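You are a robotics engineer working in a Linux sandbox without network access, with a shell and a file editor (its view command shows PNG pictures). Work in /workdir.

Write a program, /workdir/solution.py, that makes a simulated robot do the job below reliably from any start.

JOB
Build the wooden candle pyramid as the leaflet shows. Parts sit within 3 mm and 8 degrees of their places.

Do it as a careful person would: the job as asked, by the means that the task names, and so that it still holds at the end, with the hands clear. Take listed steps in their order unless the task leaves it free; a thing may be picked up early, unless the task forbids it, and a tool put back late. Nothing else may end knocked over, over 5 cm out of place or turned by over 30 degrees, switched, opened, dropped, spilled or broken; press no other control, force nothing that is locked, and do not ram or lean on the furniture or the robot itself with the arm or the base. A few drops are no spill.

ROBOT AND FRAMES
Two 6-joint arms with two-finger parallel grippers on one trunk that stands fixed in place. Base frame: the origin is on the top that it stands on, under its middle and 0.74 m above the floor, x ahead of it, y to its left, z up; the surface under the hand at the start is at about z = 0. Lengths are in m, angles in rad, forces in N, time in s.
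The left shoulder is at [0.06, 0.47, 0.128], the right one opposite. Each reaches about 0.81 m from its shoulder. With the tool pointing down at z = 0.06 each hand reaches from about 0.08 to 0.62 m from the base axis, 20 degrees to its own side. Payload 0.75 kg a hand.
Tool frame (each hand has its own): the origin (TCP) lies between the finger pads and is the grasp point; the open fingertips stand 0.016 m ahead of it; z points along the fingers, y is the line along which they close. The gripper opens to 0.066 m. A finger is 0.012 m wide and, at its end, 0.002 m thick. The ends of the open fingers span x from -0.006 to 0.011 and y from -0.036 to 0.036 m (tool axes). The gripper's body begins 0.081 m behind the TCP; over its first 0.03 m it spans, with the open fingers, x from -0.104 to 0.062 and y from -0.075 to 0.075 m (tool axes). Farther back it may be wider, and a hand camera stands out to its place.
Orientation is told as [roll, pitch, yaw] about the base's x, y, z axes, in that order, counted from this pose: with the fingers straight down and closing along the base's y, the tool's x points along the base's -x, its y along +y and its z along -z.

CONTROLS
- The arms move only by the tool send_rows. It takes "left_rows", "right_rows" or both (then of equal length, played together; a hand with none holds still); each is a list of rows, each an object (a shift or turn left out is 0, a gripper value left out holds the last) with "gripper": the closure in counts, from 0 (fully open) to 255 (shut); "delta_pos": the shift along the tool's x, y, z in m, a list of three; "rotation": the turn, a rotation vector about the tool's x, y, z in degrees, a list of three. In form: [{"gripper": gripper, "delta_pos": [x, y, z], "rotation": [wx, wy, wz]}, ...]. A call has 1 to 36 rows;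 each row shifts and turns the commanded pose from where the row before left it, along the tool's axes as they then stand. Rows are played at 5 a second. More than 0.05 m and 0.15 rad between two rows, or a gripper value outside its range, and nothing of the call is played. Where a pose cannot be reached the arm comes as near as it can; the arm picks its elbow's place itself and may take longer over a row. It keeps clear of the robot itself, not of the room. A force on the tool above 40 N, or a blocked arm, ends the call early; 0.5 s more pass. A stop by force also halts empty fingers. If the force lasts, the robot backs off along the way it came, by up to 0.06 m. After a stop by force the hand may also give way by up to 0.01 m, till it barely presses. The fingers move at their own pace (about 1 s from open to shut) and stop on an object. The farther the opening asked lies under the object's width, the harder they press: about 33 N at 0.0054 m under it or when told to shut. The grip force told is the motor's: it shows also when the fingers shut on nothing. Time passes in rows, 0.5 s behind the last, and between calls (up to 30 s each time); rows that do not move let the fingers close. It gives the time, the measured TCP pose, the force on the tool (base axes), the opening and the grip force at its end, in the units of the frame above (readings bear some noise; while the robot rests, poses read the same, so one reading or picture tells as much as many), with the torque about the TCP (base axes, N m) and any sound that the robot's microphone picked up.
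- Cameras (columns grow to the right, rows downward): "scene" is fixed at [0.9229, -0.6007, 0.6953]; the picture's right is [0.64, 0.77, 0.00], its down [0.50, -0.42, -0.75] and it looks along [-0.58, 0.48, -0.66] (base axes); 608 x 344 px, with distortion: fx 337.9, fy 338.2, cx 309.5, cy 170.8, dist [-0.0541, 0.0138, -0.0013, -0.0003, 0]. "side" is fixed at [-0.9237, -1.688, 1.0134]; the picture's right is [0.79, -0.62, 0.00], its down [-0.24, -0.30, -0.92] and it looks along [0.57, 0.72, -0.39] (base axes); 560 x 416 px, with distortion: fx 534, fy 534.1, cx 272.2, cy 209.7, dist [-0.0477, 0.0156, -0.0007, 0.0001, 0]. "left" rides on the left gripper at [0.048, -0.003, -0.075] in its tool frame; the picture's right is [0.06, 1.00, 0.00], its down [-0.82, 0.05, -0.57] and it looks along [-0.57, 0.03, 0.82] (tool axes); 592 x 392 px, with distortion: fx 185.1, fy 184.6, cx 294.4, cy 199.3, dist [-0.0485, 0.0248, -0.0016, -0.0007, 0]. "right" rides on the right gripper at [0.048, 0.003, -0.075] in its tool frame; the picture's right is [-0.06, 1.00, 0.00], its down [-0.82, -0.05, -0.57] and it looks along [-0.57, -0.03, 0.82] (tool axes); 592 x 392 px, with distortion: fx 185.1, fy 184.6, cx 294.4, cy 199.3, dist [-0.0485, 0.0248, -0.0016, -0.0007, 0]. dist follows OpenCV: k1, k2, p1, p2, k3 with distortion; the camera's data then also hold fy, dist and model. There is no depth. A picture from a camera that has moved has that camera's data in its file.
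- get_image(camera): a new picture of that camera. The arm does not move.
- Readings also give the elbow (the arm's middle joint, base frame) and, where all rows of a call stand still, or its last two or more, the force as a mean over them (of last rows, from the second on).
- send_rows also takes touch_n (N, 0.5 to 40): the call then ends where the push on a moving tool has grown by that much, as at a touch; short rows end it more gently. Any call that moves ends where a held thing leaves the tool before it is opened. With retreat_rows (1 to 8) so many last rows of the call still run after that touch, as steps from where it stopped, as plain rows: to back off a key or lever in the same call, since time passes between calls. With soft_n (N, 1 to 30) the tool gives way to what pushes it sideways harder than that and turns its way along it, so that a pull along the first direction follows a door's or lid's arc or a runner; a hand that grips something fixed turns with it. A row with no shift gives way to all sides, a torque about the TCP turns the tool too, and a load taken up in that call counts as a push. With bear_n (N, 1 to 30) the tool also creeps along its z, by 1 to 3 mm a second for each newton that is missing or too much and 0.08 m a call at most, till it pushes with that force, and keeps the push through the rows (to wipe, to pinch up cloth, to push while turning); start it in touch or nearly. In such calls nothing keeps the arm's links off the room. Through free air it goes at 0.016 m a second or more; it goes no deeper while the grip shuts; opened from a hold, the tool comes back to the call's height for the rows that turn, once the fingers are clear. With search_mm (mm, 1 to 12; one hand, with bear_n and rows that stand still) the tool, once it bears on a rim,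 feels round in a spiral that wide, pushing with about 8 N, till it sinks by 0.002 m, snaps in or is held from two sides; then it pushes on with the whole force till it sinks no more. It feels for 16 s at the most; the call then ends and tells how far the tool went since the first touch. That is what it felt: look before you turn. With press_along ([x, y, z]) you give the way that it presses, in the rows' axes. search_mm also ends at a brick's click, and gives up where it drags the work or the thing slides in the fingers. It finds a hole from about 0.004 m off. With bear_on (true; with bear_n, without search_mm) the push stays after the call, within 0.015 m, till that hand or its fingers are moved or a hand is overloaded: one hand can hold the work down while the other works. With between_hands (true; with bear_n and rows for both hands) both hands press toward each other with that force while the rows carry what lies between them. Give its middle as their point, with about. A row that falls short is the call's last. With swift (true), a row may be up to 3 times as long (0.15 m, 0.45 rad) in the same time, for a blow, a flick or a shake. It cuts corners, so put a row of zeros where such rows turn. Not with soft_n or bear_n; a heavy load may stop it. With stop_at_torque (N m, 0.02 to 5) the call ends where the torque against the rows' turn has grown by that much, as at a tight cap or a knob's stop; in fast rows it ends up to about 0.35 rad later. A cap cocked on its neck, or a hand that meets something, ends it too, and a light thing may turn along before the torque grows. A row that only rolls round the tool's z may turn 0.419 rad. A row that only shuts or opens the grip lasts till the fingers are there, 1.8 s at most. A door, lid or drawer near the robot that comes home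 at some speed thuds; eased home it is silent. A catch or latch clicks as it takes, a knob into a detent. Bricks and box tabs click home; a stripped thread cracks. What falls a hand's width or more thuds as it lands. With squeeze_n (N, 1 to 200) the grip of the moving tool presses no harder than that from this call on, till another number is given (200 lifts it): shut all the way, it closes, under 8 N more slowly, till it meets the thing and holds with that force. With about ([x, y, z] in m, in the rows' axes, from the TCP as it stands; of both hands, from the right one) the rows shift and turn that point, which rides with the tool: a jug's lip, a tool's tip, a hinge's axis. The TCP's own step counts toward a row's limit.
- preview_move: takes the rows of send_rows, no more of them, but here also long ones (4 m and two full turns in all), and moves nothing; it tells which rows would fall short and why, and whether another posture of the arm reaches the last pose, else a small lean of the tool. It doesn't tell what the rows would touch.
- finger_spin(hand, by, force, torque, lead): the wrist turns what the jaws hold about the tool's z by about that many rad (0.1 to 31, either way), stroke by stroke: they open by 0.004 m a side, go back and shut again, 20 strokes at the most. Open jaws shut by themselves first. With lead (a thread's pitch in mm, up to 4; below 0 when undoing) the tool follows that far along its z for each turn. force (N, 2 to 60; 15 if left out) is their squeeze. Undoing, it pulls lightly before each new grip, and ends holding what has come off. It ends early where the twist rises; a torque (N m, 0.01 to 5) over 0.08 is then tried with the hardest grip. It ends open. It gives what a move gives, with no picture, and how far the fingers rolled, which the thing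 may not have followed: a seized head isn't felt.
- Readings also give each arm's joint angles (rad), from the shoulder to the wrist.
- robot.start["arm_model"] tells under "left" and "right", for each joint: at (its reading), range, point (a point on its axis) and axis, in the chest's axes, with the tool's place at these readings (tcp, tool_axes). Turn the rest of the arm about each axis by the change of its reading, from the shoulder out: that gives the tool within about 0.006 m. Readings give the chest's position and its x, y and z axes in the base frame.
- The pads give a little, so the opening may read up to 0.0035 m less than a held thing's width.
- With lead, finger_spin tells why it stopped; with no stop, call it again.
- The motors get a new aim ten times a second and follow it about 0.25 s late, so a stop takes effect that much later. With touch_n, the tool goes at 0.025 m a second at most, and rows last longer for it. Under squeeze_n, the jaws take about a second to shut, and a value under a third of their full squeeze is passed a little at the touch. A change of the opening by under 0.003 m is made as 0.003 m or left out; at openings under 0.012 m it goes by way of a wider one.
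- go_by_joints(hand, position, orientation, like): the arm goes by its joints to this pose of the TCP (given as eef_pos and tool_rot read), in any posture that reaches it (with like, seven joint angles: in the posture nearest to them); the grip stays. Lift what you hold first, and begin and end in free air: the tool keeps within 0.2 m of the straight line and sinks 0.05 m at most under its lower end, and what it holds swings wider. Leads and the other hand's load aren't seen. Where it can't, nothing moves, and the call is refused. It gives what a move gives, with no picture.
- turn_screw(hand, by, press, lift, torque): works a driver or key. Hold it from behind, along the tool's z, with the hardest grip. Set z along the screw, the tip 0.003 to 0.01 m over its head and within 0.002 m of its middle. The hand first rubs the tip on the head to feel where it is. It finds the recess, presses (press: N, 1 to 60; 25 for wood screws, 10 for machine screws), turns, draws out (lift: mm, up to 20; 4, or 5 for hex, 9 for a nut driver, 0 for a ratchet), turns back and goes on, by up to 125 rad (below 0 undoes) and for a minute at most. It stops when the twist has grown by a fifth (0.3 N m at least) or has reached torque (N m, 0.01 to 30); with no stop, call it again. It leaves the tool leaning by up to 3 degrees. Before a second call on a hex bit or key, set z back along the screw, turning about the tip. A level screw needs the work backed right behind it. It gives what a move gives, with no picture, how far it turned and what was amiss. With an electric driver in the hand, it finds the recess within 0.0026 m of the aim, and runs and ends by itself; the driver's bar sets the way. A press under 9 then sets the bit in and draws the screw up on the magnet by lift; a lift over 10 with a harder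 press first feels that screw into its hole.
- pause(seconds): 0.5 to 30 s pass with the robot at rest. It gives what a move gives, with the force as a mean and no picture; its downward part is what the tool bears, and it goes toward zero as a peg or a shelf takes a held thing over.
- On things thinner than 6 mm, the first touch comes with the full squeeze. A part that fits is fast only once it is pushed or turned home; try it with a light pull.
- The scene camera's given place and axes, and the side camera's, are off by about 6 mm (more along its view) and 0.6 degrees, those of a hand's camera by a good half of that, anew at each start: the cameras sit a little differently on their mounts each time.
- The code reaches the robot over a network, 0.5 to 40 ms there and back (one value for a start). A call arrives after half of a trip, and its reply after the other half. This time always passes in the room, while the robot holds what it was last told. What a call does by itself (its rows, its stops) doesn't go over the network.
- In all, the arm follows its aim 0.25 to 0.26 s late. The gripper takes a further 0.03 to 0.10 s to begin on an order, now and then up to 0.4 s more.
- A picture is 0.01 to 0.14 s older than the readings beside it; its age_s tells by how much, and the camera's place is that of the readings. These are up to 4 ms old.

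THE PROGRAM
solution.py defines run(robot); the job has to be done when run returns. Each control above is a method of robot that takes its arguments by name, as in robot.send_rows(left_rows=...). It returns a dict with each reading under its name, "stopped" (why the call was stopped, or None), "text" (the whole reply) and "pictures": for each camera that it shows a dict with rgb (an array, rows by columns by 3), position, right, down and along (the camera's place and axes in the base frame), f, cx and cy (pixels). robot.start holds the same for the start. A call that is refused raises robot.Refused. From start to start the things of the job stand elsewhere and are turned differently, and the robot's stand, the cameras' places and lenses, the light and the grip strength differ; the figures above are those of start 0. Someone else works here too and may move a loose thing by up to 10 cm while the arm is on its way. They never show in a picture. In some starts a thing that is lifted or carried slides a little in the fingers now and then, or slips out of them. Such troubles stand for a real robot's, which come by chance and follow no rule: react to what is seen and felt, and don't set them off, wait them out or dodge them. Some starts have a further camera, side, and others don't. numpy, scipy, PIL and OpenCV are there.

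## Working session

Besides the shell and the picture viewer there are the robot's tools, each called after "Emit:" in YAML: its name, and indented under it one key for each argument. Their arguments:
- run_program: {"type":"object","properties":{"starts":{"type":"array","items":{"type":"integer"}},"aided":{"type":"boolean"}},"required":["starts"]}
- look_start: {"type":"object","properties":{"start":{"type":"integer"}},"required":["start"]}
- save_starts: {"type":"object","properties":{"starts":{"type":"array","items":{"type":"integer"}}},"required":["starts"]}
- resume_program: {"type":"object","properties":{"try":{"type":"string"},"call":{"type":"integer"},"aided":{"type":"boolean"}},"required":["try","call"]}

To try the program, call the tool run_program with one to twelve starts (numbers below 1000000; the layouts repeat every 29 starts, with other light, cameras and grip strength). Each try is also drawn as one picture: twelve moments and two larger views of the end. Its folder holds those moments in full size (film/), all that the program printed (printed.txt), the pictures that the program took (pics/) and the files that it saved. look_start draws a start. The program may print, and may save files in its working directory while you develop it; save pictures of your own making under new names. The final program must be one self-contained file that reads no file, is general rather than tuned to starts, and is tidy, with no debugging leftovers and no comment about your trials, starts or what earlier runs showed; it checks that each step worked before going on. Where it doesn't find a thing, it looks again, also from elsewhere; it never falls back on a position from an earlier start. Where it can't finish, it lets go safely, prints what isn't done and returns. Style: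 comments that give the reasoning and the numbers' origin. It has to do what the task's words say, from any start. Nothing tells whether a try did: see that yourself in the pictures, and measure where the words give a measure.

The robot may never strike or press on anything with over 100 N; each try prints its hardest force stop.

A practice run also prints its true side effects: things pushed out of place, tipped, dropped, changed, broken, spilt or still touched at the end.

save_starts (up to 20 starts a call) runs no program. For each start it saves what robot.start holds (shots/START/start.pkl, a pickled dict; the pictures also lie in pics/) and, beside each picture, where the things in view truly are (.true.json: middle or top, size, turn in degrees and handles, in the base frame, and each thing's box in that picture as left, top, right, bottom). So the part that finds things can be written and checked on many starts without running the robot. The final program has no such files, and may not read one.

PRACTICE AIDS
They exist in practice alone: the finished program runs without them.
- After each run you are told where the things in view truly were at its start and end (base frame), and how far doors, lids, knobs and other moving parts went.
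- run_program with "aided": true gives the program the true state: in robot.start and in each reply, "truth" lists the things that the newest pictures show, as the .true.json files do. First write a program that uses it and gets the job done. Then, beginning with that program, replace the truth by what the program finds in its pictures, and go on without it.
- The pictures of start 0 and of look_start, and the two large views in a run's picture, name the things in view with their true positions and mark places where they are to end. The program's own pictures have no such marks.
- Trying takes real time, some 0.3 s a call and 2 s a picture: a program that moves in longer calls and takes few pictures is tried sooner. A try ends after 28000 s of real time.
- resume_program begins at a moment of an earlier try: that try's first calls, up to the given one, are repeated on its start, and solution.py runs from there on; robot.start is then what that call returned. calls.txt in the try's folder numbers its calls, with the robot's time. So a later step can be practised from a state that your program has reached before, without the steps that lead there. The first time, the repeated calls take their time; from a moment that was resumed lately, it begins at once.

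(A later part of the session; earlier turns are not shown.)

View /workdir/v/a.png

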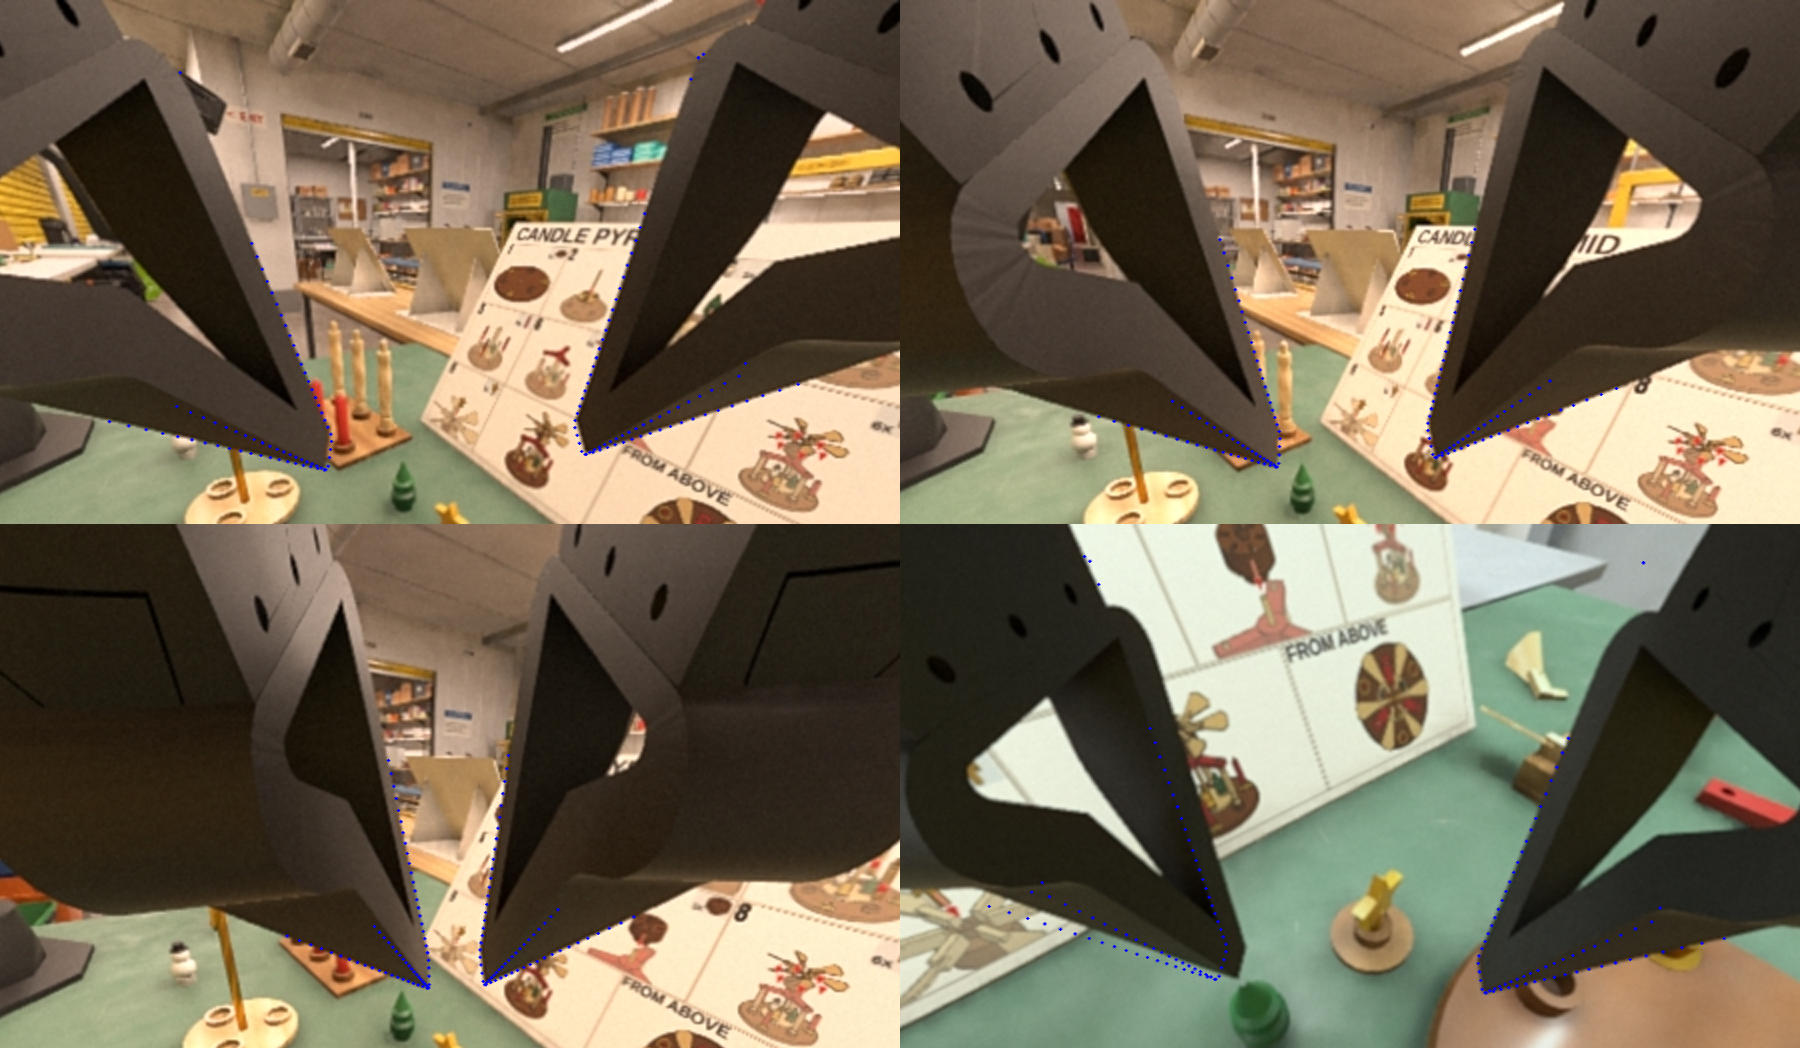

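```bash
cd /workdir; ls; ls dev runs; wc -l dev/*.py
```

```text
dev
lay.py
pics
runs
shots
solution.py
start0
v
dev:
an.py
ba.py
geo0.py
geom.py
kin.py
par.json
pmodels.py
scene17.py
x0.py
x1.py
x2.py
x3.py
xlib.py

runs:
002_start1
004_start0
005_start0
005_start17
005_start29
005_start8
006_start17
006_start8
007_start10
007_start17
008_start17
   12 dev/an.py
  147 dev/ba.py
   12 dev/geo0.py
  109 dev/geom.py
   24 dev/kin.py
   64 dev/pmodels.py
   13 dev/scene17.py
   46 dev/x0.py
   11 dev/x1.py
   37 dev/x2.py
   35 dev/x3.py
   53 dev/xlib.py
  563 total
```

```bash
cd /workdir; cat dev/kin.py dev/geom.py
```

```text
import numpy as np
SIDE={'left':1.0,'right':-1.0}
def rx(a): c,s=np.cos(a),np.sin(a); return np.array([[1,0,0],[0,c,-s],[0,s,c]])
def ry(a): c,s=np.cos(a),np.sin(a); return np.array([[c,0,s],[0,1,0],[-s,0,c]])
def rz(a): c,s=np.cos(a),np.sin(a); return np.array([[c,-s,0],[s,c,0],[0,0,1]])
UP=np.array([0.05955,0,0.3]); FORE=0.3; HAND=0.1997
def fk(side,q,full=False):
    sh=np.array([0.06,0.47*SIDE[side],0.128])
    R1=rz(q[0]); R2=R1@ry(q[1]); el=sh+R2@UP; R3=R2@ry(q[2]); w=el+R3[:,2]*FORE
    R4=R3@rz(q[3]); R5=R4@ry(q[4]); R6=R5@rz(q[5]); p=w+R6[:,2]*HAND
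    if full: return p,R6,np.array([sh,sh,el,w,w,w]),np.array([R1[:,2],R2[:,1],R3[:,1],R4[:,2],R5[:,1],R6[:,2]])
    return p,R6
def ik(side,p,R):
    sh=np.array([0.06,0.47*SIDE[side],0.128])
    w=p-R[:,2]*HAND-sh
    h=np.arctan2(w[1],w[0]); r=np.hypot(w[0],w[1]); d=np.hypot(r,w[2]); a=np.linalg.norm(UP); off=np.arctan2(UP[0],UP[2])
    c=(d*d-a*a-FORE**2)/(2*a*FORE)
    if abs(c)>1: return None
    e=np.arccos(c); q2=np.arctan2(r,w[2])-np.arctan2(FORE*np.sin(e),a+FORE*c)-off; q3=e+off
    M=(rz(h)@ry(q2+q3)).T@R
    return np.array([h,q2,q3,np.arctan2(M[1,2],M[0,2]),np.arccos(np.clip(M[2,2],-1,1)),np.arctan2(M[2,1],-M[2,0])])
def read_q(side,rep):
    q=np.array(rep[side+'_joint angles'])[[0,1,3,4,5,6]]
    return q*np.array([-1,1,1,-1,1,-1]) if side=='left' else q
import numpy as np, cv2
from scipy.spatial import ConvexHull
from scipy.spatial.transform import Rotation

def rotvec(R): return cv2.Rodrigues(np.ascontiguousarray(R))[0].ravel() if np.trace(R)<2.99 else 0.5*np.array([R[2,1]-R[1,2],R[0,2]-R[2,0],R[1,0]-R[0,1]])/np.sinc(np.arccos(min(1,(np.trace(R)-1)/2))/np.pi)
def rot(v): return cv2.Rodrigues(np.asarray(v,float))[0]
def pose(p=(0,0,0),R=np.eye(3)):
    T=np.eye(4); T[:3,:3]=R; T[:3,3]=p; return T
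def inv(T): return pose(-T[:3,:3].T@T[:3,3],T[:3,:3].T)
def apply(T,P): return P@T[:3,:3].T+T[:3,3]
def unit(v): return v/np.maximum(np.linalg.norm(v,axis=-1,keepdims=True),1e-12)

class Shape:
    def __init__(s,lathes=(),hulls=(),step=2.5,counts=None):
        s.counts=[]; 
        def count(n):
            n=int(n) if counts is None else counts[len(s.counts)]
            s.counts.append(n); return n
        P,T,N1,N2,segs,sil=[],[],[],[],[],[]
        for (x,y),prof in lathes:
            prof=np.array(prof,float); d=np.diff(prof,axis=0); L=np.linalg.norm(d,axis=1)
            nrm=np.c_[d[:,1],-d[:,0]]/L[:,None]
            for i,(r,z) in enumerate(prof):
                n=count(0 if r<0.3 else np.clip(2*np.pi*r/step,16,110))
                if n==0: continue
                a=(np.arange(n)+0.5*(i%2))*2*np.pi/n; c,sn=np.cos(a),np.sin(a)
                P.append(np.c_[x+r*c,y+r*sn,np.full(n,z)]); T.append(np.c_[-sn,c,0*c])
                n1=nrm[i-1] if i else np.array([0,1.]); n2=nrm[i] if i<len(nrm) else np.array([0,1.])
                for N,m in((N1,n1),(N2,n2)): N.append(np.c_[m[0]*c,m[0]*sn,np.full(n,m[1])])
            for i in range(len(d)):
                segs.append([x,y,*prof[i],*prof[i+1]])
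                n=count(0 if nrm[i,0]<0.05 else max(1,round(L[i]/step)))
                for t in (np.arange(n)+0.5)/max(n,1):
                    for side in(-1,1): sil.append([x,y,*(prof[i]+t*d[i]),*nrm[i],side])
        s.planes=[]; s.corners=[]
        for V in hulls:
            V=np.array(V,float); eq=ConvexHull(V).equations
            keep=[i for i in range(len(eq)) if not any(np.allclose(eq[i],eq[j],atol=2e-3) for j in range(i))]
            eq=eq[keep]; s.planes.append(eq*[1,1,1,1e-3]); s.corners.append(V*1e-3)
            on=np.abs(V@eq[:,:3].T+eq[:,3])<2e-2
            for i in range(len(V)):
                for j in range(i):
                    f=np.flatnonzero(on[i]&on[j])
                    if len(f)<2: continue
                    n=count(max(1,round(np.linalg.norm(V[i]-V[j])/step))); t=(np.arange(n)[:,None]+0.5)/n
                    P.append(V[j]+t*(V[i]-V[j])); T.append(np.tile(unit(V[i]-V[j]),(n,1)))
                    N1.append(np.tile(eq[f[0],:3],(n,1))); N2.append(np.tile(eq[f[1],:3],(n,1)))
        s.P,s.T,s.N1,s.N2=np.vstack(P)*1e-3,np.vstack(T),np.vstack(N1),np.vstack(N2)
        s.crease=(s.N1*s.N2).sum(1)<0.72
        s.segs=np.array(segs).reshape(-1,6)*1e-3
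        s.sil=np.array(sil).reshape(-1,7)*[1e-3,1e-3,1e-3,1e-3,1,1,1]
        s.mid=(s.P.min(0)+s.P.max(0))/2; s.radius=np.linalg.norm(s.P-s.mid,axis=1).max()+2e-3
    def edges(s,eye):
        v=eye-s.P; f1=(v*s.N1).sum(1)>0; f2=(v*s.N2).sum(1)>0
        outline=f1!=f2; ok=outline|(s.crease&f1&f2)
        x,y,r,z,nr,nz,side=s.sil.T
        rho=np.hypot(eye[0]-x,eye[1]-y); c=(nr*r-nz*(eye[2]-z))/(nr*rho+1e-12)
        a=np.arctan2(eye[1]-y,eye[0]-x)+side*np.arccos(np.clip(c,-1,1)); ca,sa=np.cos(a),np.sin(a)
        return (np.vstack([s.P,np.c_[x+r*ca,y+r*sa,z]]),np.vstack([s.T,np.c_[-nz*ca,-nz*sa,nr]]),
                np.r_[ok,np.abs(c)<1],np.r_[outline,np.ones(len(c),bool)])
    def hides(s,eye,P,margin=8e-4):
        D=P-eye; L=np.linalg.norm(D,axis=1); D=D/L[:,None]; m=s.mid-eye; along=D@m
        near=np.flatnonzero((m@m-along**2<s.radius**2)&(along-s.radius<L)); out=np.zeros(len(P),bool)
        if not len(near): return out
        D,L=D[near],L[near]-margin; hit=np.zeros(len(near),bool)
        if len(s.segs):
            x,y,r0,z0,r1,z1=s.segs.T; ox,oy=eye[0]-x,eye[1]-y; dx,dy,dz=D[:,:1],D[:,1:2],D[:,2:]
            flat=np.abs(z1-z0)<1e-6; k=(r1-r0)/np.where(flat,1,z1-z0); re=r0+k*(eye[2]-z0)
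            with np.errstate(all='ignore'):
                t=(z0[flat]-eye[2])/dz; r=np.hypot(ox[flat]+t*dx,oy[flat]+t*dy)
                hit|=((t>0)&(t<L[:,None])&((r-r0[flat])*(r-r1[flat])<0)).any(1)
                c=~flat; a=dx*dx+dy*dy-(k[c]*dz)**2; b=ox[c]*dx+oy[c]*dy-re[c]*k[c]*dz
                root=np.sqrt(b*b-a*(ox[c]**2+oy[c]**2-re[c]**2))
                for t in((-b-root)/a,(-b+root)/a):
                    z=eye[2]+t*dz; hit|=((t>0)&(t<L[:,None])&((z-z0[c])*(z-z1[c])<0)).any(1)
        for eq in s.planes:
            den=D@eq[:,:3].T; num=-(eq[:,:3]@eye+eq[:,3])-2e-5
            with np.errstate(all='ignore'): t=num/den
            t0=np.where(den<0,t,0).max(1); t1=np.where(den>=0,t,9).min(1)
            hit|=(t0<t1)&(t0<L)&(t1>0)
        out[near]=hit; return out

class Picture:
    def __init__(s,d):
        s.rgb=d['rgb']; s.f=np.array([d['f'],d.get('fy',d['f'])]); s.c=np.array([d['cx'],d['cy']]); s.dist=np.array(d.get('dist',[0]*5),float)
        u,_,vt=np.linalg.svd(np.array([d['right'],d['down'],d['along']]).T); s.told=pose(d['position'],u@vt)
        s.img=np.asarray(s.rgb,np.float32); s.h,s.w=s.img.shape[:2]
    def project(s,P):
        n=P[...,:2]/np.maximum(P[...,2:],1e-4); x,y=n[...,0],n[...,1]; r2=x*x+y*y; k1,k2,p1,p2,k3=s.dist
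        g=1+np.minimum(r2,4)*(k1+np.minimum(r2,4)*k2)
        return np.stack([x*g+2*p1*x*y+p2*(r2+2*x*x),y*g+p1*(r2+2*y*y)+2*p2*x*y],-1)*s.f+s.c
    def rays(s,uv):
        K=np.array([[s.f[0],0,s.c[0]],[0,s.f[1],s.c[1]],[0,0,1]])
        n=cv2.undistortPointsIter(np.array(uv,float).reshape(-1,1,2),K,s.dist,None,None,(3,30,1e-6)).reshape(-1,2)
        return unit(np.c_[n,np.ones(len(n))])
    def inside(s,P,uv,border=4,rmax=1.35):
        return (P[:,2]>0.02)&(np.hypot(P[:,0],P[:,1])<rmax*P[:,2])&(uv[:,0]>border)&(uv[:,0]<s.w-1-border)&(uv[:,1]>border)&(uv[:,1]<s.h-1-border)
    def sample(s,uv,img=None):
        uv=uv.astype(np.float32)
        return cv2.remap(s.img if img is None else img,uv[...,0],uv[...,1],cv2.INTER_CUBIC,borderMode=cv2.BORDER_REPLICATE)
    def peaks(s,uv,n,reach,keep=4):
        o=np.arange(-reach-1.5,reach+1.51,0.5); t=np.c_[-n[:,1],n[:,0]]
        line=uv[:,None]+o[None,:,None]*n[:,None]
        prof=sum(s.sample(line+k*t[:,None]) for k in(-1.0,0,1.0))/3
        g=prof[:,2:]-prof[:,:-2]; g=np.sqrt((g*g).sum(2)/3)
        a,b,c=g[:,:-2],g[:,1:-1],g[:,2:]
        strength=np.where((b>a)&(b>=c),b,0); at=o[2:-2]+0.25*(a-c)/np.minimum(a-2*b+c,-1e-6)
        order=np.argsort(-strength,axis=1)[:,:keep]
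        return np.take_along_axis(at,order,1),np.take_along_axis(strength,order,1)
```

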